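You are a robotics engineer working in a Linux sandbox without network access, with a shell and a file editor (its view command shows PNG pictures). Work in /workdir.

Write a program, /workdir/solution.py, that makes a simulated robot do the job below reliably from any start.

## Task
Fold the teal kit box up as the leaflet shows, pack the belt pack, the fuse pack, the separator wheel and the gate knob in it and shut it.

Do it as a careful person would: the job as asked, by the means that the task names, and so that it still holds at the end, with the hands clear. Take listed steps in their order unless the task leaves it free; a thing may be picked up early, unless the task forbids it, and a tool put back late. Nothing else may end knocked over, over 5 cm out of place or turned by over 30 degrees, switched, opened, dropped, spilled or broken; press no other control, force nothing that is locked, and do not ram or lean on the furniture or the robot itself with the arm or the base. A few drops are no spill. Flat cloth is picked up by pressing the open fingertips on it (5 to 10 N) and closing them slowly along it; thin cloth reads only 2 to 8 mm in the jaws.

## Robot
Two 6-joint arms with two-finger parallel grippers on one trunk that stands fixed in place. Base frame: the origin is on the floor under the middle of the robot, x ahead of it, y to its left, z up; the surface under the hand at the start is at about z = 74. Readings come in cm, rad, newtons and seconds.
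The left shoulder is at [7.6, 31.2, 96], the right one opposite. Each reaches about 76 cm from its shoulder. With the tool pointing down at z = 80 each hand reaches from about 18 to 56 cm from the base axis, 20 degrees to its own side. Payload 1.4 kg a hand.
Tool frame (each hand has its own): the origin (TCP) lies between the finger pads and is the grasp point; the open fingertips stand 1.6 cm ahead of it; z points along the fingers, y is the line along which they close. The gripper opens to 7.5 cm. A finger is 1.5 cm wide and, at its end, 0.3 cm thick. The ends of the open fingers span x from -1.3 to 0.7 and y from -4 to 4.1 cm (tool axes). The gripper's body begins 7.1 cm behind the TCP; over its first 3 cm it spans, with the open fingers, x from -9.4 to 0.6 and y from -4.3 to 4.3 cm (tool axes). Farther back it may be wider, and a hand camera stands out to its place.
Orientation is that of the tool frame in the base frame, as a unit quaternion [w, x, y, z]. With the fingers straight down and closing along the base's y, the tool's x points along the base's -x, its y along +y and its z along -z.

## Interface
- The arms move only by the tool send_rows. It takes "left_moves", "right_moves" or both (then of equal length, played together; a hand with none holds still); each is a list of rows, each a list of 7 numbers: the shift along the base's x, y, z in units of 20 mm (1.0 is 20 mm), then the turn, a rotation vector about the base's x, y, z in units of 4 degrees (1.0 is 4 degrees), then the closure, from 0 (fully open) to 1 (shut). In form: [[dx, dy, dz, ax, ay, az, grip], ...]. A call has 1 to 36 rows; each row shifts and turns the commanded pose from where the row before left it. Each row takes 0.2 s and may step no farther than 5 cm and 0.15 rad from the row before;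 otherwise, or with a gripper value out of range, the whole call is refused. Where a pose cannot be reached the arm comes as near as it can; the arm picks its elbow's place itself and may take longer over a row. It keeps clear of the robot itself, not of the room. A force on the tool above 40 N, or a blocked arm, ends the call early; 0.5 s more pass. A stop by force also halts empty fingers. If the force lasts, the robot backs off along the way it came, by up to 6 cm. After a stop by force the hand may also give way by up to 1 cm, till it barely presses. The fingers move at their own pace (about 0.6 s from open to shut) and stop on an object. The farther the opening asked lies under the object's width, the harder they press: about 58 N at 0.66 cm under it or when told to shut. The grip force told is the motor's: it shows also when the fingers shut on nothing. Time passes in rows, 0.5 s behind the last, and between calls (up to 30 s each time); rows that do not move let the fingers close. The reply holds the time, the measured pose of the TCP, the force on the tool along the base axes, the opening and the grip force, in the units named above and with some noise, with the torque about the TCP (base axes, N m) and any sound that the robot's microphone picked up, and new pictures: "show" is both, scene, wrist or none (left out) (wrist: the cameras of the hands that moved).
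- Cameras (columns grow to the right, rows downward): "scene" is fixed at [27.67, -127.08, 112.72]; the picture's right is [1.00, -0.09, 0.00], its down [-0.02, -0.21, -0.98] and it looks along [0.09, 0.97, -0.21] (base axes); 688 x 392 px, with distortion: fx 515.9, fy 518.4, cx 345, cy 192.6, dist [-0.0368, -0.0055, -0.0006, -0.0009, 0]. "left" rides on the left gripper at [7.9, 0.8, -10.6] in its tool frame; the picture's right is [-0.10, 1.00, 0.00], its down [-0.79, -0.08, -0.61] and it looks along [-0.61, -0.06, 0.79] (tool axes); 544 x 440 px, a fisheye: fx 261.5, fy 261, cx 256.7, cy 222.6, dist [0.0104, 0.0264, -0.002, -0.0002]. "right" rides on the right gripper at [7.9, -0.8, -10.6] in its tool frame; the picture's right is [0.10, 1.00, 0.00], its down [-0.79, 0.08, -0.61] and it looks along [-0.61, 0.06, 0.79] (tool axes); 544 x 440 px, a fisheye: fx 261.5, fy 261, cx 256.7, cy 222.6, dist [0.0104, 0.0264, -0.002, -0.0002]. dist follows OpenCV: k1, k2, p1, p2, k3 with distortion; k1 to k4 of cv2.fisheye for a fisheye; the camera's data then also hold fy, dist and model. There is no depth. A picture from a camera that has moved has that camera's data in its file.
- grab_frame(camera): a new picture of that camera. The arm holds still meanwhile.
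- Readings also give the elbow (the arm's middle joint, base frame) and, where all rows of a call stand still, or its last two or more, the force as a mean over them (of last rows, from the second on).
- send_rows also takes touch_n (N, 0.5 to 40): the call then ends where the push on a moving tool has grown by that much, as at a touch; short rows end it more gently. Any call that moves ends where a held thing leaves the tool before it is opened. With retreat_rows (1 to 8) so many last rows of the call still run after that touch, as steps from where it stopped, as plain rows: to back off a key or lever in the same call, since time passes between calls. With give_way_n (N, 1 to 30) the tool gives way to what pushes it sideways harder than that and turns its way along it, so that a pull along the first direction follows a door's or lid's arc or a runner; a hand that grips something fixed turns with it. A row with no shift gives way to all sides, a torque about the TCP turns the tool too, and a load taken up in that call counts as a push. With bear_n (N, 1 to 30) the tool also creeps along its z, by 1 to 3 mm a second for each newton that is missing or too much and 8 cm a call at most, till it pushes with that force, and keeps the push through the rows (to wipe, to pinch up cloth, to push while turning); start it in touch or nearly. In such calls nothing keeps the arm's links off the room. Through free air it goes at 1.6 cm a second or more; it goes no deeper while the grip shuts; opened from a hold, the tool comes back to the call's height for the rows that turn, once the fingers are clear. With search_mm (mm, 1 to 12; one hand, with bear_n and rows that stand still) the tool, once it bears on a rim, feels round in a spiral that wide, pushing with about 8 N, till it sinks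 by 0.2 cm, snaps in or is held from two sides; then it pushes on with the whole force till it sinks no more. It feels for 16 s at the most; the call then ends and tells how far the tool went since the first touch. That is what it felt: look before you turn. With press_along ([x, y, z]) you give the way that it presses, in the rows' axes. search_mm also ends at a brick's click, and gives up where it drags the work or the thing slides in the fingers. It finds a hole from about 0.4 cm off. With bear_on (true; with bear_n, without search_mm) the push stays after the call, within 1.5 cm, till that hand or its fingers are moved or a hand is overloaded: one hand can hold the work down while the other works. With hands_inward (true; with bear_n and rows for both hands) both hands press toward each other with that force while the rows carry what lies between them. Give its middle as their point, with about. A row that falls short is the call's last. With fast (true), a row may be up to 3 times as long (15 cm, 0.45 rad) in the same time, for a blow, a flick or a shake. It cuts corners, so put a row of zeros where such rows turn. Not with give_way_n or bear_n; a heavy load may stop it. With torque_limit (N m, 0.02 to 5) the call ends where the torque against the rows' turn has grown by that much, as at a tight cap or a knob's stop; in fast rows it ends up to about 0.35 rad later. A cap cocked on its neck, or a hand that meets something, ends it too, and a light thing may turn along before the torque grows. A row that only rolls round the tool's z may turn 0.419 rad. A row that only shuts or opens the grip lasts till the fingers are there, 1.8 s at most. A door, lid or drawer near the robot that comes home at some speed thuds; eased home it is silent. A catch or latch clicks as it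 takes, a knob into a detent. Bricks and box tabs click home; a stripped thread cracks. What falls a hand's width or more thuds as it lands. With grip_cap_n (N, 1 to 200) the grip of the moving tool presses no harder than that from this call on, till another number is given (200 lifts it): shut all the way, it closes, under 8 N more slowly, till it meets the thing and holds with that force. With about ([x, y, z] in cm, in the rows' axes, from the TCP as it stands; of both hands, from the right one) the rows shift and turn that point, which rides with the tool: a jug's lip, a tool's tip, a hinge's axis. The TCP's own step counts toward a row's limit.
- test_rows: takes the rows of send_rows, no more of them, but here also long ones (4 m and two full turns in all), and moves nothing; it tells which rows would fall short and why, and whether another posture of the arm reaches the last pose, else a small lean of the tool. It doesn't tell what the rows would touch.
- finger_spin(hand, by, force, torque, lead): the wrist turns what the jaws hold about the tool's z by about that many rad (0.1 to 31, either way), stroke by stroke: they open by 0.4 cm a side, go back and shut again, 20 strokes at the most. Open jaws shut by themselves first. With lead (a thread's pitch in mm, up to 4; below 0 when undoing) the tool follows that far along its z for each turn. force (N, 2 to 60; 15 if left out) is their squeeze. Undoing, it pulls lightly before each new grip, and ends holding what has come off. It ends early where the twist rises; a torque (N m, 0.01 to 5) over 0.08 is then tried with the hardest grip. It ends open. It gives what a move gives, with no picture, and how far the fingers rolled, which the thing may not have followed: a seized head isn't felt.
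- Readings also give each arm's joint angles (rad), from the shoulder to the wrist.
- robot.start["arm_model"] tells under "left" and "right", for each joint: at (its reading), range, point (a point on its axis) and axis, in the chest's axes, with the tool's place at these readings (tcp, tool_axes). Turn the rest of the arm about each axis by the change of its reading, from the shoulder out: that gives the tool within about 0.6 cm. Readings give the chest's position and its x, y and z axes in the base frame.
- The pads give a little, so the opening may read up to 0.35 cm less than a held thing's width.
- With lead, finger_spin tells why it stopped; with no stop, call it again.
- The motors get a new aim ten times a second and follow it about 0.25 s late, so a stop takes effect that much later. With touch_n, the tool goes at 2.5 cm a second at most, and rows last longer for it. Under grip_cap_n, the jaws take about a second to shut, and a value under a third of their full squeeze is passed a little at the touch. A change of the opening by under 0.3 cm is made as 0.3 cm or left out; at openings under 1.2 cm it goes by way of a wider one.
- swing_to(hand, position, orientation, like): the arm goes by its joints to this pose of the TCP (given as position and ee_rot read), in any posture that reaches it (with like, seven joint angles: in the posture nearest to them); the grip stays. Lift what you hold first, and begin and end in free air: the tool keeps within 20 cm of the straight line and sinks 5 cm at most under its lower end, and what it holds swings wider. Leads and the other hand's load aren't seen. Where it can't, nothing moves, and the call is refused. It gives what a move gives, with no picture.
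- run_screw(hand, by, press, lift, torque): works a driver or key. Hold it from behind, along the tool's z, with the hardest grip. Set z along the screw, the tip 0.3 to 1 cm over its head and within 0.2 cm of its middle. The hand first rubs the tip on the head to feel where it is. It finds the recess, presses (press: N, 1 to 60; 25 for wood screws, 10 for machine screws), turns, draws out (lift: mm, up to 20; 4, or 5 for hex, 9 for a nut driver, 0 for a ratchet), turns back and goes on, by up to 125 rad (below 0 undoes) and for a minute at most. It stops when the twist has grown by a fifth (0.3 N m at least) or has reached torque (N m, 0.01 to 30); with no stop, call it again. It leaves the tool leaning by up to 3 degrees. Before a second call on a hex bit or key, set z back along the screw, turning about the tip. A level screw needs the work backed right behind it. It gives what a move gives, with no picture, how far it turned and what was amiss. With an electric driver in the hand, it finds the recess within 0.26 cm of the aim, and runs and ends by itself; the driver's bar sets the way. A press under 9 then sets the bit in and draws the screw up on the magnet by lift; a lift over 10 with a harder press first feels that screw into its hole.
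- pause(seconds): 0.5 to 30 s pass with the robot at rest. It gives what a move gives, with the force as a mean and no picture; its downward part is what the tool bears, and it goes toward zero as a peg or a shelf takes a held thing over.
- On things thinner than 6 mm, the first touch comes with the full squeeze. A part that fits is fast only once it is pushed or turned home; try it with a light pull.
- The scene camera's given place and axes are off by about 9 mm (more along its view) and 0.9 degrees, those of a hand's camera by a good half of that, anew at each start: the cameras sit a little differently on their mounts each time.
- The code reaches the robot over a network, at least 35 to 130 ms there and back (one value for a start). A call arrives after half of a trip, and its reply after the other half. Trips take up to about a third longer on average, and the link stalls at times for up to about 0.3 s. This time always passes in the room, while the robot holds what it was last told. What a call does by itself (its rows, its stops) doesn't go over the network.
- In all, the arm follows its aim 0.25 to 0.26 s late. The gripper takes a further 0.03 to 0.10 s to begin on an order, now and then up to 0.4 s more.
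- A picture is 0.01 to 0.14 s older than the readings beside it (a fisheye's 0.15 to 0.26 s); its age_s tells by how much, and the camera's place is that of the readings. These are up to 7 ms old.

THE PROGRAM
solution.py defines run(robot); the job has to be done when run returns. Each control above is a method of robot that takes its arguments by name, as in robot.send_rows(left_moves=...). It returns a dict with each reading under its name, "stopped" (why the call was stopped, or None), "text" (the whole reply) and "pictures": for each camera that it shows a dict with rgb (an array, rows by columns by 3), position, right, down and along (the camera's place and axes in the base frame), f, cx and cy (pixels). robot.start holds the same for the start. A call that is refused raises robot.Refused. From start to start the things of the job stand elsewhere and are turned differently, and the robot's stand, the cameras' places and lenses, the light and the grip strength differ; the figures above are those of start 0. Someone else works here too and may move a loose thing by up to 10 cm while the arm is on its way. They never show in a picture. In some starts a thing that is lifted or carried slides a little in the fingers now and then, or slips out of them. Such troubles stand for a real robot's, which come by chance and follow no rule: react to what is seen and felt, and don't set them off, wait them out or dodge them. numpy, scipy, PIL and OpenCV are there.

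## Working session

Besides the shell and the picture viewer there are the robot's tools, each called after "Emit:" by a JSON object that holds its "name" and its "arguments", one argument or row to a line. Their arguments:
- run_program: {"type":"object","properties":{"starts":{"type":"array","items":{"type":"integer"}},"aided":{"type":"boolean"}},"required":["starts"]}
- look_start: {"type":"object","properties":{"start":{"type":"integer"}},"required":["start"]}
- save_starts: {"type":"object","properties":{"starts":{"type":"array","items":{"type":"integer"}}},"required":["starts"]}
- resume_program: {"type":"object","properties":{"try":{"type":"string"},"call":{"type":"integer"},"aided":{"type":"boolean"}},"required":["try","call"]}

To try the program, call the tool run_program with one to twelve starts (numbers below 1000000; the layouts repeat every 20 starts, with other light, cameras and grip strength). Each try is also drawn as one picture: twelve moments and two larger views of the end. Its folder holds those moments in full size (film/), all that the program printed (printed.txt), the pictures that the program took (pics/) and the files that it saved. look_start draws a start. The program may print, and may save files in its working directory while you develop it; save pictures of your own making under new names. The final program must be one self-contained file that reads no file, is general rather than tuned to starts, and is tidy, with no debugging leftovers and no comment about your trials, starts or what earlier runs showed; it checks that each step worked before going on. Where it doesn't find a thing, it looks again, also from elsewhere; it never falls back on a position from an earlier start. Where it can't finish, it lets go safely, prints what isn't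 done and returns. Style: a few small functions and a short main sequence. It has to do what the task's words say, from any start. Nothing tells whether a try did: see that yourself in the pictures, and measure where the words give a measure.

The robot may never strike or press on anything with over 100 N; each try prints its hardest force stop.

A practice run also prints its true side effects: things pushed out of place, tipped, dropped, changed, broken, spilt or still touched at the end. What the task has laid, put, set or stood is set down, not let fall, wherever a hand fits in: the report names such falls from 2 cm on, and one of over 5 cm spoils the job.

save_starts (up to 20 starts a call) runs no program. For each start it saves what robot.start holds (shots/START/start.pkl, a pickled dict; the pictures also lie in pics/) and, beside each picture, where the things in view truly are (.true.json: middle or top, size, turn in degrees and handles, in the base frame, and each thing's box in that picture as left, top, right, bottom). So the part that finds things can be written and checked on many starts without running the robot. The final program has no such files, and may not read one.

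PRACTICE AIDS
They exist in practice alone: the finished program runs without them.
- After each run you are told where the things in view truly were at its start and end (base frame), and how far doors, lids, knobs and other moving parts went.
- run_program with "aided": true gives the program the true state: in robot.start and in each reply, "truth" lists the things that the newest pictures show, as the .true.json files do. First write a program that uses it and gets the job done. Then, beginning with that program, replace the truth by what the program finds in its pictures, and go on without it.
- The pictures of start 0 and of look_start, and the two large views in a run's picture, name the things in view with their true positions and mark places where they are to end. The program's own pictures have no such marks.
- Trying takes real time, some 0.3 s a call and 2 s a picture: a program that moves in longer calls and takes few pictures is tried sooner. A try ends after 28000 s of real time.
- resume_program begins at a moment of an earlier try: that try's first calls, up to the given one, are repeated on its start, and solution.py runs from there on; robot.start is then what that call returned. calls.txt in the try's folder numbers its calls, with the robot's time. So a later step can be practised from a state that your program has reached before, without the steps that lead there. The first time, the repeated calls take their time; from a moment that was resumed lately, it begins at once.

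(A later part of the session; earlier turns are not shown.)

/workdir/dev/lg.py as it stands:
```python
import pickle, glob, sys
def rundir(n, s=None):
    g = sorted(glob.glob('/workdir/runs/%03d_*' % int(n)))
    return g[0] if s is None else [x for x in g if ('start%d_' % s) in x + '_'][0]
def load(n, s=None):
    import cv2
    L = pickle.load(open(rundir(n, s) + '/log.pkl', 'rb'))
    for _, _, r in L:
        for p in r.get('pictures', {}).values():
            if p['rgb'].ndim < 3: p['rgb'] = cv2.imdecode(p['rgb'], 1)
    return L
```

```bash
cd /workdir/dev; cat p1_geometry.py p2_belief.py
```

```text
import itertools
import re

import cv2
import numpy as np
from scipy import ndimage
from scipy.spatial.transform import Rotation

HANDS = ("left", "right")
OTHER = {"left": "right", "right": "left"}
OUTWARD = {"left": 1, "right": -1}  # each hand's own side, along y
TABLE = 74.0  # height of the bench; lengths are in cm and angles in degrees throughout
CARD = 0.15  # half the card's thickness


class Failed(Exception):
    """A step that could not be done."""


class Amiss(Failed):
    """A try that has to be broken off, and may be made again."""


# ---------------------------------------------------------------- poses (4 x 4 matrices)

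X, Y, Z = np.eye(3)


def turn(axis, deg, at=(0, 0, 0)):
    """Rotation about the unit vector `axis` through the point `at`."""
    k = np.array([[0, -axis[2], axis[1]], [axis[2], 0, -axis[0]], [-axis[1], axis[0], 0]])
    a = np.radians(deg)
    t = np.eye(4)
    t[:3, :3] += np.sin(a) * k + (1 - np.cos(a)) * k @ k
    t[:3, 3] = at - t[:3, :3] @ at
    return t


def shift(*v):
    t = np.eye(4)
    t[:3, 3] = np.hstack(v)
    return t


def twist(v):
    """Pose from a shift and a rotation vector."""
    angle = np.linalg.norm(v[3:])
    return shift(v[:3]) @ turn(v[3:] / max(angle, 1e-12), angle)


def frame(position, axes):
    t = shift(position)
    t[:3, :3] = Rotation.from_matrix(np.array(axes, float).T).as_matrix()
    return t


def apply(t, points):
    return np.asarray(points, float) @ t[:3, :3].T + t[:3, 3]


def between(a, b):
    """Shift and rotation vector that lead from pose a to pose b."""
    return np.r_[b[:3, 3] - a[:3, 3], Rotation.from_matrix(b[:3, :3] @ a[:3, :3].T).as_rotvec(degrees=True)]


def moved(a, step):
    b = twist(np.r_[0, 0, 0, step[3:]]) @ a
    b[:3, 3] = a[:3, 3] + step[:3]
    return b


inv = np.linalg.inv


def unit(v):
    return v / np.maximum(np.linalg.norm(v, axis=-1, keepdims=True), 1e-9)


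def polar(radius, angle):
    return radius * np.array([np.cos(np.radians(angle)), np.sin(np.radians(angle))])


# ---------------------------------------------------------------- the arms

JOINTS = [0, 1, 3, 4, 5, 6]
# What the readings may be off by: joint zeros, sag per N m, the arm's foot, the camera's mount.
ARM_ERRORS = np.r_[1, 2, 2, 3, 2, 2, 0.1, 0.15, 0.6, 1, 0.8, 0.5, 0.4, 0.4, 0.8, 0.1, 0.55, 0.55, 0.55, 0.6, 0.6, 0.6]
JOINT_SPRINGS = np.array([5, 5, 5, 0.175, 0.175, 0.175])  # N m for each degree that a joint is off its aim
LINK_MASSES = np.array([1.47, 0.98, 0.47, 0.4, 0.6])


class Arm:
    def __init__(self, start, hand):
        model, chest = start["arm_model"][hand], np.array(start["chest position"])
        self.zero = np.degrees(model["at"])[JOINTS]
        self.limits = np.degrees(model["range"])[JOINTS] + (2, -2)
        self.points = np.array(model["point"])[JOINTS] + chest
        self.axes = unit(np.array(model["axis"])[JOINTS])
        self.tool = frame(model["tcp"] + chest, model["tool_axes"])

    def chain(self, q):
        """Tool pose, joint places and joint axes as the robot reads them at the joint angles q."""
        t, points, axes = np.eye(4), [], []
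        for axis, point, change in zip(self.axes, self.points, q - self.zero):
            points.append(apply(t, point))
            axes.append(t[:3, :3] @ axis)
            t = t @ turn(axis, change, point)
        return t @ self.tool, np.array(points), np.array(axes)

    def error(self, q, errors):
        """The transform from the tool's read pose to its true one."""
        tool, points, axes = self.chain(q)
        weights = np.vstack([(points[1:5] + points[2:]) / 2, apply(tool, (-3.5, 0, -9))])
        torque = [0.098 * LINK_MASSES[j:] @ np.cross(weights[j:] - points[j + 1], -Z) @ axes[j + 1] for j in range(4)]
        true = self.chain(q + errors[:6] + np.r_[0, errors[6:10] * torque, 0])[0]
        foot = shift(self.points[0])
        return foot @ twist(errors[10:16]) @ inv(foot) @ true @ inv(tool)

    def lead(self, q, force):
        """The transform by which the aim has to lead the tool for it to push with this force."""
        tool, points, axes = self.chain(q)
        torque = np.cross(axes, apply(tool, (0, 0, 1.5)) - points) @ force / 100
        return self.chain(q + torque / JOINT_SPRINGS)[0] @ inv(tool)

    def solve(self, pose, q):
        """Joint angles near q for a read pose, and how far they miss it."""
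        for _ in range(30):
            tool, points, axes = self.chain(q)
            miss = between(tool, pose) * [1, 1, 1, 0.3, 0.3, 0.3]
            if np.linalg.norm(miss) < 0.02:
                break
            jacobian = np.vstack([np.radians(np.cross(axes, tool[:3, 3] - points).T), 0.3 * axes.T])
            step = np.linalg.solve(jacobian.T @ jacobian + 2e-4 * np.eye(6), jacobian.T @ miss)
            q = np.clip(q + step * min(1, 30 / np.abs(step).max()), *self.limits.T)
        return q, np.linalg.norm(miss)


# ---------------------------------------------------------------- the box
# Box frame: origin in the middle of the floor, x toward the far side wall, y toward the lid.

def both_halves(half):
    return half + [(-x, y) for x, y in half[::-1]]


def box_panels():
    """Each panel's parent, a point on its crease, the crease's axis and its outline in the flat blank."""
    panels = {
        "floor": (None, None, None, both_halves([(9.65, -8.17), (9.65, 8.17)])),
        "front": ("floor", (0, -8.17, 0), -X, both_halves([(9.65, -13.66), (9.65, -8.17)])),
        "rim": ("front", (0, -13.66, 0), -X, both_halves([(9.4, -14.34), (9.4, -13.66)])),
        "inner": ("rim", (0, -14.34, 0), -X, both_halves([(9.1, -19.6), (9.4, -14.34)])),
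        "back": ("floor", (0, 8.17, 0), X, both_halves([(9.6, 8.17), (9.6, 13.66)])),
        "lid": ("back", (0, 13.66, 0), X, both_halves([(9.24, 13.66), (9.24, 28.96)])),
        "flap": ("lid", (0, 28.96, 0), X, both_halves([(8.7, 28.96), (7.5, 33.55)])),
    }
    side = [(9.65, -7.8), (15.15, -7.8), (15.15, 7.8), (9.65, 7.8)]
    ear = [(9.95, 7.8), (14.96, 7.8), (14.96, 11.78), (14, 13.75), (9.95, 13.75)]
    wing = [(9.24, 14.2), (10.6, 14.8), (11.9, 16), (12.96, 17.6), (13.86, 19.5), (13.86, 26.4), (9.24, 28.25)]
    for name, s in (("near", -1), ("far", 1)):
        panels[name + " side"] = ("floor", (9.65 * s, 0, 0), -s * Y, [(s * x, y) for x, y in side][::s])
        panels[name + " wing"] = ("lid", (9.24 * s, 0, 0), -s * Y, [(s * x, y) for x, y in wing][::s])
        for end, e in (("front", -1), ("back", 1)):
            outline = [(s * x, e * y) for x, y in ear][::s * e]
            panels[f"{name} {end} ear"] = (name + " side", (0, 7.8 * e, 0), e * X, outline)
    return panels


PANELS = box_panels()
CREASES = list(PANELS)[1:]


def panel_poses(angles):
    """For each panel, the transform from the flat blank to the box frame."""
    poses = {"floor": np.eye(4)}
    for name in CREASES:
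        parent, at, axis, _ = PANELS[name]
        poses[name] = poses[parent] @ turn(axis, angles.get(name, 0), at)
    return poses


def hanging_on(creases):
    """The panels that these creases move."""
    children = [name for name in CREASES if PANELS[name][0] in creases]
    return [*creases, *hanging_on(children)] if children else list(creases)


def edge_samples():
    """Points along all panel edges, with outward normals, panel numbers and whether the edge is a cut one."""
    rows = []
    for number, (_, _, _, outline) in enumerate(PANELS.values()):
        for a, b in zip(np.array(outline), np.roll(outline, -1, 0)):
            length, along = np.linalg.norm(b - a), unit(b - a)
            for t in np.arange(0.35, length - 0.25, 0.5):
                p, normal = a + t * along, np.array([along[1], -along[0]])
                joined = any(cv2.pointPolygonTest(np.float32(o[3]), tuple(p + 0.03 * normal), False) > 0
                             for o in PANELS.values())
                rows.append([*p, 0, *normal, 0, number, not joined])
    rows = np.array(rows)
    return rows[:, :3], rows[:, 3:6], rows[:, 6].astype(int), rows[:, 7] > 0


EDGE_POINTS, EDGE_NORMALS, EDGE_PANEL, EDGE_CUT = edge_samples()


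def edge_points(angles, inset=0):
    """The points along the panels' edges, in the box frame."""
    poses = np.array(list(panel_poses(angles).values()))[EDGE_PANEL]
    return np.einsum("nij,nj->ni", poses[:, :3, :3], EDGE_POINTS - inset * EDGE_NORMALS) + poses[:, :3, 3]


def first_hit(poses, eye, points):
    """Where the rays from eye through points first meet the card, in units of the way to the points."""
    nearest = np.full(len(points), np.inf)
    for name, pose in poses.items():
        back = inv(pose)
        e, p = apply(back, eye), apply(back, points)
        t = e[2] / (e[2] - p[:, 2] + 1e-12)
        hit = (e + t[:, None] * (p - e))[:, :2]
        corners = np.array(PANELS[name][3])
        normals = (np.roll(corners, -1, 0) - corners)[:, ::-1] * [1, -1]
        inside = (hit @ normals.T < (corners * normals).sum(1)).all(1) & (t > 0)
        nearest[inside] = np.minimum(nearest, t)[inside]
    return nearest


# ---------------------------------------------------------------- pictures

def project(picture, points):
    """Pixels of points given in the camera's frame."""
    k = picture["dist"]
    r = np.hypot(points[..., 0], points[..., 1]) + 1e-9
    a = np.arctan2(r, points[..., 2])
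    if picture["model"] == "fisheye":
        radius = a * np.polyval([k[3], k[2], k[1], k[0], 1], np.minimum(a, 1.6) ** 2)
    else:
        a = np.tan(np.minimum(a, 1.0))
        radius = a * np.polyval([k[4], k[1], k[0], 1], a ** 2)
    return points[..., :2] * (radius / r)[..., None] * [picture["f"], picture["fy"]] + [picture["cx"], picture["cy"]]


def sample(image, pixels):
    return ndimage.map_coordinates(image, [pixels[..., 1], pixels[..., 0]], order=1)


def fingertip_pixels(images):
    """The two open fingertips, from several pictures of one hand camera: only the fingers stay dark in all."""
    value = cv2.GaussianBlur(np.max([image.max(-1) for image in images], 0).astype(np.float32), (0, 0), 0.6)
    level = (np.percentile(value[240:330, 100:420], 15) + np.percentile(value[120:200, 120:400], 10)) / 2
    dark = cv2.resize(value, None, fx=4, fy=4, interpolation=cv2.INTER_CUBIC) < level
    labels = cv2.connectedComponents(dark[:1200].astype(np.uint8))[1]
    tips = []
    for left in (440, 1160):
        strip = labels[:, left:left + 480]
        rows, columns = np.nonzero(strip == np.bincount(strip[1040:1160].ravel(), minlength=2)[1:].argmax() + 1)
        top = rows < rows.min() + 12
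        tips.append([columns[top].mean() + left, rows[top].mean()])
    return (np.array(tips) - 1.5) / 4


# ---------------------------------------------------------------- what is known of arms and box

ARM_PART = {hand: slice(22 * i, 22 * i + 22) for i, hand in enumerate(HANDS)}
BOX_PART, CREASE_PART, PLAY_PART = slice(44, 47), slice(47, 47 + len(CREASES)), slice(-6, None)
PLAY = np.r_[0.08, 0.08, 0.08, 0.2, 0.2, 0.2]  # what a single picture's pose is off by, beyond the arm's errors
WIDE_SEARCH, CLOSE_SEARCH = (40, 28, 20, 14, 9, 6, 4, 3), (20, 13, 8, 5, 3)  # pixels, in turn
SEEN_TIPS = np.array([[0.55, -3.85, 1.35], [0.55, 3.85, 1.35]])  # in the tool frame


class View:
    """A hand camera's picture with the arm's readings."""

    def __init__(self, hand, picture, readings):
        self.hand, self.picture = hand, picture
        self.q = read_joints(readings, hand)
        self.tool = read_pose(readings, hand)
        self.camera = frame(picture["position"], [picture[axis] for axis in ("right", "down", "along")])
        self.rgb = cv2.GaussianBlur(picture["rgb"].astype(np.float32), (0, 0), 0.6)
        self.chroma, self.value = self.rgb[..., 1] - self.rgb[..., 0], self.rgb.max(-1)
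        self.white = np.percentile(self.value[::4, ::4], 90)


def read_joints(readings, hand):
    return np.degrees(readings[hand + "_joint angles"])[JOINTS]


def read_pose(readings, hand):
    return frame(readings[hand + "_position"], Rotation.from_quat(np.roll(readings[hand + "_ee_rot"], -1)).as_matrix().T)


def box_at(x, y, yaw):
    return shift(x, y, TABLE + CARD) @ turn(Z, yaw)


class Belief:
    """A Kalman filter over both arms' errors, the box's place and its crease angles, fed with edges in pictures."""

    def __init__(self, start):
        self.arms = {hand: Arm(start, hand) for hand in HANDS}
        spread = np.r_[ARM_ERRORS, ARM_ERRORS, 3, 3, 5, np.full(len(CREASES), 0.1), PLAY]
        self.x, self.cov = np.zeros(len(spread)), np.diag(spread ** 2)
        self.x[BOX_PART] = 40, -5, 0
        self.loose = np.zeros(len(CREASES), bool)  # the creases that are neither flat nor locked

    @property
    def place(self):
        return self.x[BOX_PART].copy()

    def box(self, x=None):
        return box_at(*(self.x if x is None else x)[BOX_PART])

    def angles(self, x=None):
        return dict(zip(CREASES, (self.x if x is None else x)[CREASE_PART]))

    def error(self, hand, q, x=None):
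        return self.arms[hand].error(q, (self.x if x is None else x)[ARM_PART[hand]])

    def camera(self, view, x=None):
        x = self.x if x is None else x
        return self.error(view.hand, view.q, x) @ view.camera @ twist(x[ARM_PART[view.hand]][16:]) @ twist(x[PLAY_PART])

    def loosen(self, cm, deg):
        """The box may have moved by about so much, and its loose panels by a little."""
        self.cov[BOX_PART, BOX_PART] += np.diag([cm, cm, deg]) ** 2
        self.cov[CREASE_PART, CREASE_PART] += np.diag(self.loose * min(2 * deg, 3)) ** 2

    def expect(self, crease, angle, spread):
        self.reset(CREASE_PART.start + CREASES.index(crease), angle, spread)
        self.loose[CREASES.index(crease)] = spread > 1

    def reset(self, i, mean, spread):
        self.x[i], self.cov[i], self.cov[:, i] = mean, 0, 0
        self.cov[i, i] = spread ** 2

    def jacobian(self, function, x, indices):
        value = function(x)
        jacobian = np.zeros(value.shape + x.shape)
        for i in indices:
            nudged = x.copy()
            nudged[i] += 1e-3
            jacobian[..., i] = (function(nudged) - value) * 1e3
        return value, jacobian

    def solve(self, x, jacobian, residual, weight):
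        """One Gauss-Newton step from x: the new mean and covariance."""
        prior = inv(self.cov)
        cov = inv(prior + jacobian.T @ (jacobian * weight[:, None]))
        return x + cov @ (jacobian.T @ (weight * residual) + prior @ (self.x - x)), cov

    def see_fingertips(self, views):
        """Fixes where the camera sits on its hand."""
        view, part = views[0], ARM_PART[views[0].hand]
        tips = fingertip_pixels([v.picture["rgb"] for v in views]).ravel()
        mount = np.mean([inv(v.tool) @ v.camera for v in views], 0)
        x = self.x
        for _ in range(3):
            pixels, jacobian = self.jacobian(
                lambda s: project(view.picture, apply(inv(mount @ twist(s[part][16:])), SEEN_TIPS)).ravel(),
                x, range(part.start + 16, part.stop))
            x, cov = self.solve(x, jacobian, tips - pixels, np.full(4, 0.4 ** -2))
        self.x, self.cov = x, cov

    def outline(self, view, x):
        """Where the camera should see teal end: places in the blank, panel numbers, pixels and outward directions."""
        poses = panel_poses(self.angles(x))
        stack = np.array(list(poses.values()))[EDGE_PANEL]
        to_camera = inv(self.camera(view, x)) @ self.box(x)
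        eye = inv(to_camera)[:3, 3]
        points = edge_points(self.angles(x))
        normals, faces = np.einsum("nij,nj->ni", stack[:, :3, :3], EDGE_NORMALS), stack[:, :3, 2]
        sight = unit(eye - points)
        outward = np.cross(np.cross(faces, normals), sight)
        outward = unit(outward * np.sign((outward * normals).sum(1))[:, None])
        face = CARD * np.sign((np.where(EDGE_CUT[:, None], sight, outward) * faces).sum(1))[:, None]
        inner, close, outer = (np.isfinite(first_hit(poses, eye, points + d * outward)) for d in (-0.4, 0.15, 0.4))
        shown = EDGE_CUT & (first_hit(poses, eye, points + 0.05 * normals) > 0.998)
        band = 2 * CARD * (sight * normals).sum(1) / np.linalg.norm(eye - points, axis=1) * view.picture["f"]
        bare = shown & (band > 1.4) & (points[:, 2] > 1)  # the brown cut face shows, wide enough to be told from teal
        own = np.flatnonzero(~close & ~outer & (shown & inner | ~EDGE_CUT) | bare & inner)
        seen = np.r_[own, np.flatnonzero(bare & close & outer)]
        sign = np.where(np.arange(len(seen)) < len(own), 1, -1)[:, None]
        points = points[seen] + sign * (face * faces)[seen]
        pixels = project(view.picture, apply(to_camera, points))
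        normals = unit(project(view.picture, apply(to_camera, points + 0.05 * sign * outward[seen])) - pixels)
        return np.c_[EDGE_POINTS[seen] + sign * face[seen] * Z, np.ones(len(seen))], EDGE_PANEL[seen], pixels, normals

    def fit(self, view, widths, ignored=()):
        """Fits the box's outline to a picture, searching so many pixels far in turn. Changes nothing."""
        for i, spread in enumerate(PLAY):
            self.reset(i - 6, 0, spread)
        x, everything = self.x.copy(), np.arange(len(self.x))
        for width in widths:
            flat, panel, pixels, normals = self.outline(view, x)
            offset, found, due = find_edges(view, pixels, normals, width)
            counted = ~np.isin(panel, [list(PANELS).index(name) for name in ignored])
            found, due = found & counted, due & counted
            flat, panel, normals = flat[found], panel[found], normals[found]
            targets = (pixels[found] * normals).sum(1) + offset[found]

            def places(s):
                return inv(self.camera(view, s)) @ self.box(s) @ np.array(list(panel_poses(self.angles(s)).values()))

            poses, changes = self.jacobian(places, x, np.r_[everything[ARM_PART[view.hand]], everything[44:]])

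            def across(p):
                return (project(view.picture, np.einsum("nij,nj->ni", p[panel, :3], flat)) * normals).sum(1)

            now = across(poses)
            jacobian = np.array([(across(poses + 1e-3 * changes[..., i]) - now) * 1e3 for i in everything]).T
            start, scale = x, max(0.7, width / 5)
            for _ in range(4):
                residual = targets - now - jacobian @ (x - start)
                x, cov = self.solve(x, jacobian, residual, 0.5 / (scale ** 2 + residual ** 2))
        return x, cov, int((np.abs(residual) < 1.2).sum()), int(due.sum())

    def see(self, view, widths=CLOSE_SEARCH, ignored=()):
        """Takes in a picture if it shows the box about as expected. Tells whether it does; None if it cannot tell."""
        x, cov, matched, due = self.fit(view, widths, ignored)
        SEEN.append(f"{matched}/{due}")  # dbg
        if matched > max(25, 0.6 * due):
            self.x, self.cov = x, cov
            return True
        return False if due > 60 else None

    def find(self, view, cm=12, deg=36, ignored=()):
        """As see, for a box that may be this far from where it was."""
        teal, lit = view.chroma / (view.value + 15), view.value > 0.36 * view.white
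        evidence = cv2.GaussianBlur(np.float32(teal > 0.15) - np.float32((teal < 0.05) & lit), (0, 0), 2)
        points = edge_points(self.angles(), 0.6)[::5]
        shifts = np.array(list(itertools.product(np.arange(-cm, cm + 1, 1.5), repeat=2)))
        to_camera, before, guesses = inv(self.camera(view)), (self.x.copy(), self.cov.copy()), []
        for turned in range(-deg, deg + 1, 4):
            place = self.place + (0, 0, turned)
            tried = apply(box_at(*place), points) + np.c_[shifts, np.zeros(len(shifts))][:, None]
            score = sample(evidence, project(view.picture, apply(to_camera, tried))).sum(1)
            guesses.append((score.max(), *(place + (*shifts[score.argmax()], 0))))
        for i, mean, spread in zip(range(BOX_PART.start, BOX_PART.stop), max(guesses)[1:], (6, 6, 10)):
            self.reset(i, mean, spread)
        if max(guesses)[0] > 0.25 * len(points) and self.see(view, WIDE_SEARCH, ignored):
            return True
        self.x, self.cov = before
        return False

    def agreement(self, view, x):
        """How many points of the outline a picture bears out, less half of those it should and does not."""
        offset, found, due = find_edges(view, *self.outline(view, x)[2:], 5)
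        near = found * np.exp(-(offset / 3) ** 2)
        return near.sum() - 0.5 * (due * (1 - near)).sum()

    def measure(self, view, creases, choices):
        """Finds the box in a picture, and which of the choices of angles some creases have. Tells whether it did."""
        unsure = hanging_on(creases)
        if not (self.see(view, WIDE_SEARCH, unsure) or self.find(view, ignored=unsure)):
            return False
        states = np.tile(self.x, (len(choices), 1))
        states[:, [CREASE_PART.start + CREASES.index(crease) for crease in creases]] = choices
        for crease, angle in zip(creases, choices[np.argmax([self.agreement(view, x) for x in states])]):
            self.expect(crease, angle, 6)
        return self.see(view)


def find_edges(view, pixels, normals, width):
    """Along each normal: the offset at which teal ends, whether it was found and whether it was due."""
    steps = np.arange(-width - 3, width + 3.1, 0.5)
    line = pixels[:, None] + normals[:, None] * steps[:, None]
    along = normals[:, None, ::-1] * [1.5, -1.5]
    chroma, value = (sum(sample(image, line + k * along) for k in (-1, 0, 1)) / 3 for image in (view.chroma, view.value))
    teal, lit = chroma / (value + 15), value > 0.36 * view.white
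    drop = (chroma[:, 4:-8] - chroma[:, 8:-4]) / view.white
    steps, rows = steps[6:-6], np.arange(len(line))
    score = drop * ((teal[:, :-12] > 0.18) & (np.minimum(teal[:, 8:-4], teal[:, 12:]) < 0.14) & lit[:, 9:-3])
    best = (score * np.exp(-(steps / width) ** 2)).argmax(1).clip(1, len(steps) - 2)
    a, b, c = (drop[rows, best + i] for i in (-1, 0, 1))
    offset = steps[best] + 0.5 * np.clip(0.5 * (a - c) / np.minimum(a - 2 * b + c, -1e-6), -1, 1)
    return offset, score[rows, best] > 0.05, (lit | (teal > 0.2)).mean(1) > 0.8
```

```bash
cd /workdir/dev; cat p3_rig.py p4_bench.py
```

```text
# ---------------------------------------------------------------- moving and looking

TIP = np.array([0.3, 0, 1.6])  # the end of the shut fingers, in the tool frame
OPEN, SHUT = 0.0, 1.0


def closure(gap):
    return float(np.clip(1 - gap / 7.5, 0, 1))


def hand_at(tip, yaw=0, lean=(0, 0)):
    """Tool pose with the fingers' end at `tip`. At yaw 0 the camera is toward -x; the wrist leans toward `lean`."""
    tilt = twist(np.r_[0, 0, 0, -lean[1], lean[0], 0])
    return shift(tip) @ tilt @ turn(Z, yaw) @ turn(Y, 180) @ shift(-TIP)


def finger_at(tip, yaw, lean, side, gap=7.5):
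    """As hand_at, for the end of one open finger: the one on this side (+1 or -1) along the tool's y."""
    return hand_at(tip, yaw, lean) @ shift(0, -side * (gap / 2 + 0.15), 0)


class Rig:
    """The robot, moved in true coordinates."""

    def __init__(self, robot):
        self.robot, self.now = robot, robot.start
        self.belief = Belief(robot.start)
        self.aim = {hand: read_pose(self.now, hand) for hand in HANDS}
        self.goal = dict(self.aim)
        self.push = {hand: np.zeros(3) for hand in HANDS}
        self.grip = {hand: closure(self.now[hand + "_grip_width"]) for hand in HANDS}
        self.clicks = 0

    @property
    def box(self):
        return self.belief.box()

    def angle(self, crease):
        return self.belief.angles()[crease]

    def pose(self, hand):
        """Where the tool truly is."""
        return self.belief.error(hand, read_joints(self.now, hand)) @ read_pose(self.now, hand)

    def tip(self, hand, side=0):
        """Where the fingers' end is, or that of the finger on one side, in the box frame."""
        return apply(inv(self.box) @ self.pose(hand), TIP + side * (self.now[hand + "_grip_width"] / 2 + 0.15) * Y)

    def rows(self, hand, poses, pushes, grips):
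        """Rows of (aim, true pose, force, closure): the aim is what the arm is told for that pose and force.

        At the end of its reach the wrist leans toward the shoulder by as much as it has to.
        """
        arm, q, rows = self.belief.arms[hand], read_joints(self.now, hand), []
        for pose, push, grip in zip(poses, pushes, grips):
            tip, last = apply(pose, TIP), q
            for lean in range(30):
                leaning, q = turn(unit(np.cross(tip - arm.points[0], Z)), lean, tip) @ pose, last
                for _ in range(2):
                    q, miss = arm.solve(inv(self.belief.error(hand, q)) @ leaning, q)
                if miss < 0.1 and q[2] > 35:
                    break
            else:
                raise Failed(f"a place is out of the {hand} arm's reach")
            rows.append((arm.lead(q, push) @ inv(self.belief.error(hand, q)) @ leaning, leaning, push, grip))
        return rows

    def move(self, paths, speed=10, grip=None, push=None, carrying=False, **options):
        """Takes hands through lists of true poses in step, at `speed` cm/s. Tells whether they got through.

        `grip` and `push` give a hand's closure and force: one for all of its poses, or one for each.
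        """
        ends = {hand: [pose @ shift(TIP) for pose in [self.goal[hand], *path]] for hand, path in paths.items()}
        steps = {hand: np.array([between(a, b) for a, b in zip(way, way[1:])]) for hand, way in ends.items()}
        pushes = {hand: np.vstack([self.push[hand], np.broadcast_to((push or {}).get(hand, 0), (len(path), 3))])
                  for hand, path in paths.items()}
        cm, deg = 0.2 * speed, min(0.6 * speed + 2, 7)
        counts = np.max([np.linalg.norm(steps[hand][:, :3], axis=1) / cm + np.linalg.norm(np.diff(pushes[hand], axis=0), axis=1) / 2.5
                         for hand in paths] + [np.linalg.norm(step[:, 3:], axis=1) / deg for step in steps.values()], 0)
        legs = [(leg, (i + 1) / n) for leg, n in enumerate(np.ceil(counts + 1e-6).astype(int)) for i in range(n)]
        rows = {}
        for hand, path in paths.items():
            poses = [moved(ends[hand][leg], t * steps[hand][leg]) @ shift(-TIP) for leg, t in legs]
            forces = [(1 - t) * pushes[hand][leg] + t * pushes[hand][leg + 1] for leg, t in legs]
            grips = np.broadcast_to((grip or {}).get(hand, self.grip[hand]), len(path))
            rows[hand] = self.rows(hand, poses, forces, [grips[leg] for leg, _ in legs])
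        first = 0
        while first < len(legs):
            held = {hand: (self.aim[hand], self.goal[hand], self.push[hand], self.grip[hand]) for hand in HANDS}
            stop = self.send({hand: rows[hand][first:first + 36] for hand in rows}, **options)
            first += stop or 36
            if stop:  # that takes all aims back to where the hands are; card that slid in the jaws is no reason to stop
                harmless = "held thing left" in self.now["text"] and not carrying
                held.update({hand: rows[hand][first - 1] for hand in rows})
                self.send({hand: [(moved(self.aim[hand], t * between(self.aim[hand], aim)), *rest) for t in np.arange(1, 9) / 8]
                           for hand, (aim, *rest) in held.items() if harmless or hand not in rows})
                if not harmless:
                    return False
        return True

    def send(self, rows, **options):
        """Plays rows. Tells in which row it was stopped, or 0."""
        if not rows:
            return 0
        moves = {hand + "_moves": [[*(between(a[0], b[0]) / [2, 2, 2, 4, 4, 4]).tolist(), float(b[3])]
                                   for a, b in zip([[self.aim[hand]]] + way, way)] for hand, way in rows.items()}
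        self.now = self.robot.send_rows(**moves, **options)
        self.clicks += self.now["text"].count("click")
        row = re.search(r"row (\d+)", self.now["text"])
        stop = int(row[1]) if row else int(bool(self.now["stopped"]))
        for hand, way in rows.items():
            self.aim[hand], self.goal[hand], self.push[hand], self.grip[hand] = way[-1]
        for hand in HANDS if stop else ():
            self.aim[hand], self.goal[hand], self.push[hand] = read_pose(self.now, hand), self.pose(hand), np.zeros(3)
        return stop

    def go(self, hand, *poses, grip=None, push=(0, 0, 0), **options):
        """Takes one hand through poses, with forces, in the box frame."""
        return self.move({hand: [self.box @ pose for pose in poses]}, grip=None if grip is None else {hand: grip},
                         push={hand: np.array(push) @ self.box[:3, :3].T}, **options)

    def play(self, hand, way, speed):
        """As go, for a list of (pose, closure, force)."""
        poses, grips, pushes = zip(*way)
        return self.go(hand, *poses, grip=grips, push=pushes, speed=speed)

    def wait(self, seconds):
        self.now = self.robot.pause(seconds=seconds)
        self.clicks += self.now["text"].count("click")

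    def view(self, hand):
        self.wait(0.5)
        return View(hand, self.robot.grab_frame(camera=hand)["pictures"][hand], self.now)

    def look(self, hand):
        """Corrects the belief by a new picture."""
        self.belief.loosen(0.3, 0.7)
        if self.belief.see(self.view(hand), WIDE_SEARCH) is False:
            raise Amiss("the box is not as expected")

    def press(self, hand, pose, force):
        """Presses down at a pose that just touches, with at least so many newtons."""
        push, height = 0.4 * force, apply(pose, TIP)[2]
        for _ in range(4):
            self.go(hand, shift(0, 0, -0.2) @ pose, push=-push * Z, speed=4)
            lacking = force - self.now[hand + "_force"][2]
            if self.tip(hand)[2] < height - 1.3:
                raise Amiss("there is nothing under the fingers")
            if lacking < 1:
                break
            push += min(0.7 * lacking + 1, 6)

    def headroom(self, hand):
        """The height at which a hand passes over the card. The lid is on the left hand's side."""
        return max(8.5, (edge_points(self.belief.angles())[:, 2].max() + 2.5) * (hand == "left"))

    def park(self, *hands):
        """Takes hands up and out to their own sides, one after the other."""
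        for hand in hands:
            s, pose = OUTWARD[hand], self.goal[hand]
            _, y, z = apply(pose, TIP)
            height = max(z, TABLE + (self.headroom(hand) if s * y < 24 else 8.5))
            up = shift(0, 0, height - z) @ pose
            rests = [hand_at((36, 30 * s, z), -50 * s, (0, 12 * s)) for z in (max(height, TABLE + 11), TABLE + 11)]
            self.move({hand: [up, shift(0, 8 * s * (s * y < 12), 0) @ up, *rests]}, speed=14)


# ---------------------------------------------------------------- the bench and the things on it

# Each thing's length, width and height, and its place in the box.
THINGS = {"belt pack": ((7.5, 4.5, 1.8), (3.6, 2.3)), "fuse pack": ((5.5, 3.5, 1.7), (-4.3, 2.6)),
          "separator wheel": ((4.4, 4.4, 1.8), (3.4, -3.5)), "gate knob": ((4.0, 4.0, 2.0), (-3.4, -3.5))}
FINE = np.dstack(np.meshgrid(np.arange(10, 90, 0.25), np.arange(-70, 70, 0.25), indexing="ij"))
GRID = FINE[::4, ::4]  # the cells of the bench's map, 1 cm wide
# Where the left hand looks from, the right one alike: place, yaw and lean.
OVERVIEWS = [((33, 36, 96), 0, (8, 0)), ((47, 34, 94), 0, (-17, 0))]
BOX_VIEWS = [((36, 22, 94), -20, (0, 0)), ((40, 14, 90), -80, (0, 15)), ((42, 12, 88), 10, (-15, 20)),
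             ((34, 14, 88), -45, (10, 20))]


def station(hand, place, yaw, lean):
    s = OUTWARD[hand]
    return hand_at((place[0], s * place[1] - 3, place[2]), s * yaw, (lean[0], s * lean[1]))


def colour_maps(belief, view, height):
    """Where a view shows which colour, on a level plane. Colours are told by how they differ from the wood's."""
    points = np.dstack([FINE, np.full(FINE.shape[:2], TABLE + height)])
    pixels = np.float32(project(view.picture, apply(inv(belief.camera(view)), points)))
    rgb = cv2.remap(view.rgb, pixels, None, cv2.INTER_LINEAR) + 4
    tint = np.log(np.dstack([rgb[..., 0] / rgb[..., 1], rgb[..., 2] / rgb[..., 1], rgb.max(-1) / view.white]))
    woody = (np.abs(tint - (0.27, -0.45, 0)) < (0.17, 0.23, 0.7)).all(-1)
    wood = np.median(np.r_[tint[woody], [(0.26, -0.4, -0.1)]], 0)
    red, blue, light = np.moveaxis(tint - wood, -1, 0)
    warmth = (rgb[..., 0] - rgb[..., 2]) / view.white / np.exp(wood[2])
    return {"wood": (np.abs(red) < 0.11) & (np.abs(blue) < 0.14) & (light > -0.6),
            "teal": (red < -0.5) & (blue < 0.55),
            "belt pack": (red - blue > 0.3) & (blue < -0.1) & (red < 0.6),
            "fuse pack": (blue > 0.58) & (red < -0.3),
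            "separator wheel": (red > 0.4) & (red + blue > 0.4),
            "gate knob": (warmth < 0.2) & (light < -0.15) & (np.abs(red + 0.13) < 0.27) & (np.abs(blue - 0.25) < 0.3)}


def sightings(belief, view):
    """The things that a view shows whole, each as (doubt, name, x, y, direction of its length)."""
    maps, eye, found = colour_maps(belief, view, 0.9), belief.camera(view)[:3, 3], []
    for name, (size, _) in THINGS.items():
        mask = cv2.morphologyEx(np.uint8(maps[name]), cv2.MORPH_CLOSE, np.ones((3, 3)))
        for contour in cv2.findContours(mask, cv2.RETR_EXTERNAL, cv2.CHAIN_APPROX_SIMPLE)[0]:
            hull = cv2.convexHull(contour)
            middle, sides, angle = cv2.minAreaRect(np.float32(FINE[hull[:, 0, 1], hull[:, 0, 0]]))
            slant = np.linalg.norm(middle - eye[:2]) / (eye[2] - TABLE)
            excess = np.sort(sides)[::-1] + 0.25 - size[:2]
            if slant < 1.6 and -1 < excess.min() and excess.max() < 0.8 + 2 * slant:
                blob = cv2.fillConvexPoly(np.zeros_like(mask), hull, 1)
                ring = cv2.dilate(blob, np.ones((13, 13))) > cv2.dilate(blob, np.ones((7, 7)))
                alone = (maps["wood"] | maps["teal"])[ring].mean()
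                if alone > 0.4 and mask[blob > 0].mean() > 0.5:
                    found.append((slant + 3 * (1 - alone), name, *middle, angle + 90 * (sides[0] < sides[1])))
    return found


def cover(points):
    """The cells within the convex hull of points."""
    cells = np.int32(np.round(points[:, :2] - GRID[0, 0]))[:, ::-1]
    return cv2.fillConvexPoly(np.zeros(GRID.shape[:2], np.uint8), cv2.convexHull(cells.copy()), 1) > 0


def box_cover(belief):
    """The cells under the box."""
    points = apply(belief.box(), edge_points(belief.angles()))
    return np.any([cover(points[EDGE_PANEL == i]) for i in range(len(PANELS))], 0)


def radius(name):
    length, width, _ = THINGS[name][0]
    return length / 2 if length == width else np.hypot(length, width) / 2


class Bench:
    """Where the bench's top is free, where the things lie, and where the box can be worked on."""

    def __init__(self, belief, views):
        seen = sorted((found for view in views for found in sightings(belief, view)), reverse=True)
        self.places = {name: np.array(place) for _, name, *place in seen}
        top = np.any([colour_maps(belief, view, 0)["wood"][::4, ::4] for view in views], 0)
        top |= ndimage.binary_dilation(box_cover(belief))
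        for name in self.places:
            top |= self.distance(name) < radius(name) + 1
        parts = ndimage.label(ndimage.binary_opening(ndimage.binary_closing(top), np.ones((3, 3))))[0]
        top = ndimage.binary_fill_holes(parts == np.bincount(parts[parts > 0]).argmax())
        x, y = GRID[:, 0, 0], GRID[0, :, 1]
        edge = x[np.argmax(top[:, np.abs(y) < 45].mean(1) > 0.75)]
        leaflet = x[np.argmax((x > 45) & ~top[:, np.abs(y + 4) < 24].all(1))]
        self.top = top & (x >= edge)[:, None]
        self.far = np.clip(leaflet - 18, 34, 37)  # the box's x for work on its far half
        self.near = min(np.clip(edge + 18, 40, 49), max(leaflet - 14.5, 39.3))  # and on its near half
        print(f"edge {edge} leaflet {leaflet} far {self.far} near {self.near}", {k[:4]: v for k, v in self.places.items()})  # dbg

    def distance(self, name):
        return np.linalg.norm(GRID - self.places[name][:2], axis=-1)

    def route(self, belief, name, penalty):
        """A way on which a thing can slide, clear of all else, to a cell with a low penalty."""
        free = self.top & ~box_cover(belief)
        for other in set(self.places) - {name}:
            free &= self.distance(other) > radius(other)
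        room = ndimage.distance_transform_edt(free) - radius(name)
        steps, toll = np.hypot(*np.mgrid[-1:2, -1:2]), 3 * np.maximum(2 - room, 0) ** 2
        total = ending = penalty + 10 * np.maximum(4 - room, 0)
        for _ in range(80):
            total = np.minimum(total, ndimage.grey_erosion(total, structure=-steps) + toll)
        cells = [np.unravel_index(self.distance(name).argmin(), total.shape)]
        while total[cells[-1]] < ending[cells[-1]]:
            i, j = cells[-1]
            di, dj = divmod((total[i - 1:i + 2, j - 1:j + 2] + steps + 99 * (steps == 0)).argmin(), 3)
            cells.append((i + di - 1, j + dj - 1))
        return [GRID[cell] for cell in cells[:0:-4][::-1]]


def survey(rig):
    """Finds the blank, calibrates both arms on it and maps the bench."""
    belief, views = rig.belief, []
    for place in OVERVIEWS + BOX_VIEWS:
        rig.move({hand: [station(hand, *place)] for hand in HANDS}, grip=dict.fromkeys(HANDS, OPEN), speed=15)
        views += [rig.view(hand) for hand in HANDS]
    for hand in HANDS:
        belief.see_fingertips([view for view in views if view.hand == hand])
    first = next((view for view in views[5:] + views[:5] if belief.find(view, 21, 76)), None)
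    if first is None:
        raise Failed("the flat box was not found")
    for view in views:
        if view is not first:
            belief.see(view, WIDE_SEARCH)
    rig.park("left", "right")
    return Bench(belief, views)
```

```bash
cd /workdir/dev; cat p5_things.py; cat pr.sh mk.py
```

```text
# ---------------------------------------------------------------- moving the things

SHOULDERS = {"left": np.array([6.0, 31.0]), "right": np.array([6.0, -31.0])}
GRASP = hand_at((-0.7, 0, 0.35), 0, (-10, 0))  # the tool, from the middle of a thing's underside


def hand_for(place):
    return "left" if place[1] > -4 else "right"


def easy_lean(hand, place):
    """How a hand leans to reach far out, and to keep off the robot's own body close in."""
    way = place[:2] - SHOULDERS[hand]
    return (np.interp(place[0], (20, 30), (20, 0)), 0) - np.interp(np.linalg.norm(way), (42, 54, 62, 72), (0, 20, 36, 55)) * unit(way)


def reaching(hand, place, height):
    """A pose for the fingers' end anywhere on a hand's side of the bench."""
    s, (x, y) = OUTWARD[hand], place[:2] - SHOULDERS[hand]
    lean = easy_lean(hand, place) + (0, s * np.interp(place[0], (50, 58), (0, 10)))
    return hand_at((*place[:2], TABLE + height), np.clip(s * np.degrees(np.arctan2(y, x)) - 80, -112, -50) * s, lean)


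def awkwardness(hand, places, margin):
    """By how many cm places miss lying a margin inside the patch where a hand can grasp at any yaw."""
    outside = np.maximum(np.linalg.norm(places - SHOULDERS[hand], axis=-1) - 48, 34 - places[..., 0])
    return np.maximum(outside + margin, 0)


def glance(rig, bench, hand, name):
    """Looks for a thing from where a hand is, and notes all that it sees from near. Tells whether it saw it."""
    seen = sorted(sightings(rig.belief, rig.view(hand)), reverse=True)
    bench.places.update({thing: np.array(place) for doubt, thing, *place in seen if doubt < 1.5 or thing == name})
    note_things(rig, bench, seen)  # dbg
    return any(thing == name for _, thing, *_ in seen)


def seek(rig, bench, name):
    """Looks all over the bench for a thing."""
    bench.places.pop(name, None)
    for place in OVERVIEWS + [((30, 42, 92), -50, (5, 0)), ((44, 44, 90), 20, (-10, -10)), ((38, 14, 99), -10, (0, 0))]:
        for hand in HANDS:
            rig.move({hand: [station(hand, *place)]}, grip={hand: OPEN}, speed=14)
            found = glance(rig, bench, hand, name)
            rig.park(hand)
            if found:
                return
    raise Failed(f"the {name} was not found")


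def hover(rig, bench, name, pose_at):
    """Brings a hand over a thing, till a look from there shows that it is still where it was."""
    for _ in range(4):
        if name not in bench.places:
            seek(rig, bench, name)
        before, hand = bench.places[name], hand_for(bench.places[name])
        rig.move({hand: [shift(0, 0, 8) @ pose_at(hand, before)]}, grip={hand: OPEN}, speed=14)
        if not glance(rig, bench, hand, name):
            rig.park(hand)
            del bench.places[name]
        elif np.linalg.norm((bench.places[name] - before)[:2]) < 2:
            return hand
        else:
            raise Amiss(f"the {name} has been moved")
    raise Failed(f"the {name} does not show from near")


def slide(rig, bench, name, zone):
    """Slides a thing under the fingertips, to where it is out of a zone and easy to grasp."""
    height = THINGS[name][0][2]
    hand = hover(rig, bench, name, lambda hand, place: reaching(hand, place, height))
    margin = ndimage.distance_transform_edt(~zone) - ndimage.distance_transform_edt(zone) - radius(name)
    way = bench.route(rig.belief, name, 50 * np.maximum(2.5 - margin, 0) + 15 * awkwardness(hand, GRID, 2.5))
    start = reaching(hand, bench.places[name], height)
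    rig.move({hand: [shift(0, 0, z) @ start for z in (4, 0.8)]}, grip={hand: SHUT}, speed=6)
    rig.press(hand, inv(rig.box) @ start, 7)
    end, lead = apply(rig.pose(hand), TIP)[:2], np.zeros(2)
    grabbed = end - bench.places[name][:2]
    for place in way + way[-1:] * 3:
        if np.linalg.norm(place - end) > 0.8:
            rig.move({hand: [reaching(hand, place + lead, height - 0.3)]}, speed=5, push={hand: -3 * Z})
            end = apply(rig.pose(hand), TIP)[:2]
            lead = np.clip(lead + 0.7 * (place - end), -5, 5)
    bench.places[name][:2] = end - grabbed
    rig.move({hand: [reaching(hand, end, height + z) for z in (0, 2, 8)]}, speed=6, grip={hand: [SHUT, SHUT, OPEN]})
    glance(rig, bench, hand, name)
    rig.park(hand)


def misplaced(bench, name, zone):
    """Whether a thing lies in a zone, or where it is hard to grasp."""
    place = bench.places[name][:2]
    return awkwardness(hand_for(place), place, 0) > 0 or (zone & (bench.distance(name) < radius(name))).any()


def clear(rig, bench, zone):
    """Slides the things out of a zone and within easy reach, the outermost first."""
    for _ in range(10):
        names = [name for name in bench.places if misplaced(bench, name, zone)]
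        if not names:
            return
        try:
            slide(rig, bench, max(names, key=lambda name: abs(bench.places[name][1])), zone)
        except Amiss as why:
            print(f"Again: {why}.")
            rig.park(*HANDS)
    raise Failed("the things could not be got out of the way")


def grasp_pose(hand, name, place):
    """The tool's pose for grasping a thing across its width."""
    length, width, _ = THINGS[name][0]
    way = place[:2] - SHOULDERS[hand]
    handy = np.degrees(np.arctan2(way[1], way[0])) - 15 * OUTWARD[hand]
    yaw = handy if length == width else handy + (place[2] - handy + 90) % 180 - 90
    return shift(*place[:2], TABLE) @ turn(Z, yaw) @ GRASP


def pick(rig, bench, name):
    """Grasps a thing and lifts it a little. Gives the hand that has it."""
    hand = hover(rig, bench, name, lambda hand, place: grasp_pose(hand, name, place))
    pose = grasp_pose(hand, name, bench.places[name])
    rig.move({hand: [shift(0, 0, 3) @ pose]}, speed=6)
    lag = between(rig.pose(hand), rig.goal[hand])[:3].clip(-0.7, 0.7)
    rig.move({hand: [shift(lag) @ pose]}, speed=4)
    rig.move({hand: [shift(lag) @ pose]}, grip={hand: SHUT}, grip_cap_n=35)
    note(rig, f"grasp {rig.now[hand + '_grip_width']}", [hand])  # dbg
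    carry(rig, hand, name, [shift(0, 0, 1.8) @ pose], 4)
    return hand


def carry(rig, hand, name, poses, speed):
    """Moves a hand that holds a thing, and makes sure that it still does."""
    through = rig.move({hand: poses}, speed=speed, carrying=True)
    if not through or abs(rig.now[hand + "_grip_width"] - THINGS[name][0][1]) > 0.9:
        raise Amiss(f"the {name} is not in the fingers")


def put_in(rig, bench, hand, name):
    """Carries a thing over the front wall or the lid, and sets it down at its place in the box."""
    (length, width, _), place = THINGS[name]
    held = turn(Z, 90 * (hand == "right" and length == width)) @ GRASP
    way = [shift(place[0], -15, z) @ held for z in (2.5, 7.5)]
    if hand == "left":
        card = edge_points(rig.belief.angles())
        brink = card[card[:, 2] > 9, 1].min(initial=20) - 5.5
        way = [shift(0, 33, 2.5) @ held] + [shift(0, v, rig.headroom(hand)) @ turn(Y, -15) @ held for v in (30, brink)]

    def at(height):
        return rig.box @ shift(*place, CARD + height) @ held

    carry(rig, hand, name, [rig.box @ pose for pose in way] + [at(7.3)], 10)
    rig.belief.loosen(0.3, 0.7)
    rig.belief.see(rig.view(hand))
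    carry(rig, hand, name, [at(7), at(1)], 5)
    rig.move({hand: [at(-0.3)]}, speed=2, push={hand: -2 * Z})
    note(rig, f"set {rig.now[hand + '_grip_width']}", [hand])  # dbg
    rig.move({hand: [at(0)] * 4}, grip={hand: closure(width + 1.2)}, grip_cap_n=200)
    rig.move({hand: [at(3), at(9)]}, speed=6)
    rig.move({hand: [at(11)]}, grip={hand: OPEN})
    if not glance(rig, bench, hand, name):
        del bench.places[name]
    rig.move({hand: [rig.box @ pose for pose in way[:0:-1]]}, speed=14)


def is_packed(rig, bench, name):
    """Whether a thing was last seen inside the box."""
    return name in bench.places and (np.abs(apply(inv(rig.box), (*bench.places[name][:2], TABLE))[:2]) < (8, 6.5)).all()


def pack(rig, bench, name):
    for _ in range(7):
        if name not in bench.places:
            seek(rig, bench, name)
        if is_packed(rig, bench, name):
            return
        hand, zone = hand_for(bench.places[name]), ndimage.binary_dilation(box_cover(rig.belief), iterations=5)
        try:
            if misplaced(bench, name, zone):
                slide(rig, bench, name, zone)
                continue
            put_in(rig, bench, pick(rig, bench, name), name)
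        except Amiss as why:
            print(f"Again: {why}.")
            rig.move({hand: [rig.goal[hand]] * 4}, grip={hand: OPEN}, grip_cap_n=200)
        rig.park(hand)
    raise Failed(f"the {name} could not be packed")
#!/bin/bash
# pr.sh run start [first last]
f=$(ls -d /workdir/runs/$(printf %03d $1)_start$2 /workdir/runs/$(printf %03d $1)_*start$2 2>/dev/null| head -1)/out.txt
awk -v a=${3:-0} -v b=${4:-99999} '{n=($1=="!")?$2:(($1=="@")?$3:$1); if(n+0>0)k=n+0; if(k>=a&&k<=b)print}' $f | cut -c1-${W:-150}
#!/usr/bin/env python3
"""mk.py experiment.py [run mark]"""
import sys, glob, pickle, os, re
os.chdir('/workdir/dev')
from lg import rundir
src=''.join(open(f).read() for f in sorted(glob.glob('p[0-8]_*.py')))+open('dbg.py').read()+'\n\n'+open(sys.argv[1]).read()
state=None
if len(sys.argv)>2:
    a=sys.argv[2].split(':'); d=rundir(a[0], int(a[1]) if len(a)>1 else None)
    state=pickle.load(open(d+'/marks.pkl','rb'))[sys.argv[3]]; print('resume',os.path.basename(d),state['n'])
import base64,zlib
src+='\nSTATE = '+repr(state and base64.b64encode(zlib.compress(pickle.dumps(state))).decode())+'\n'
compile(src,'solution.py','exec')
open('/workdir/solution.py','w').write(src)
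```

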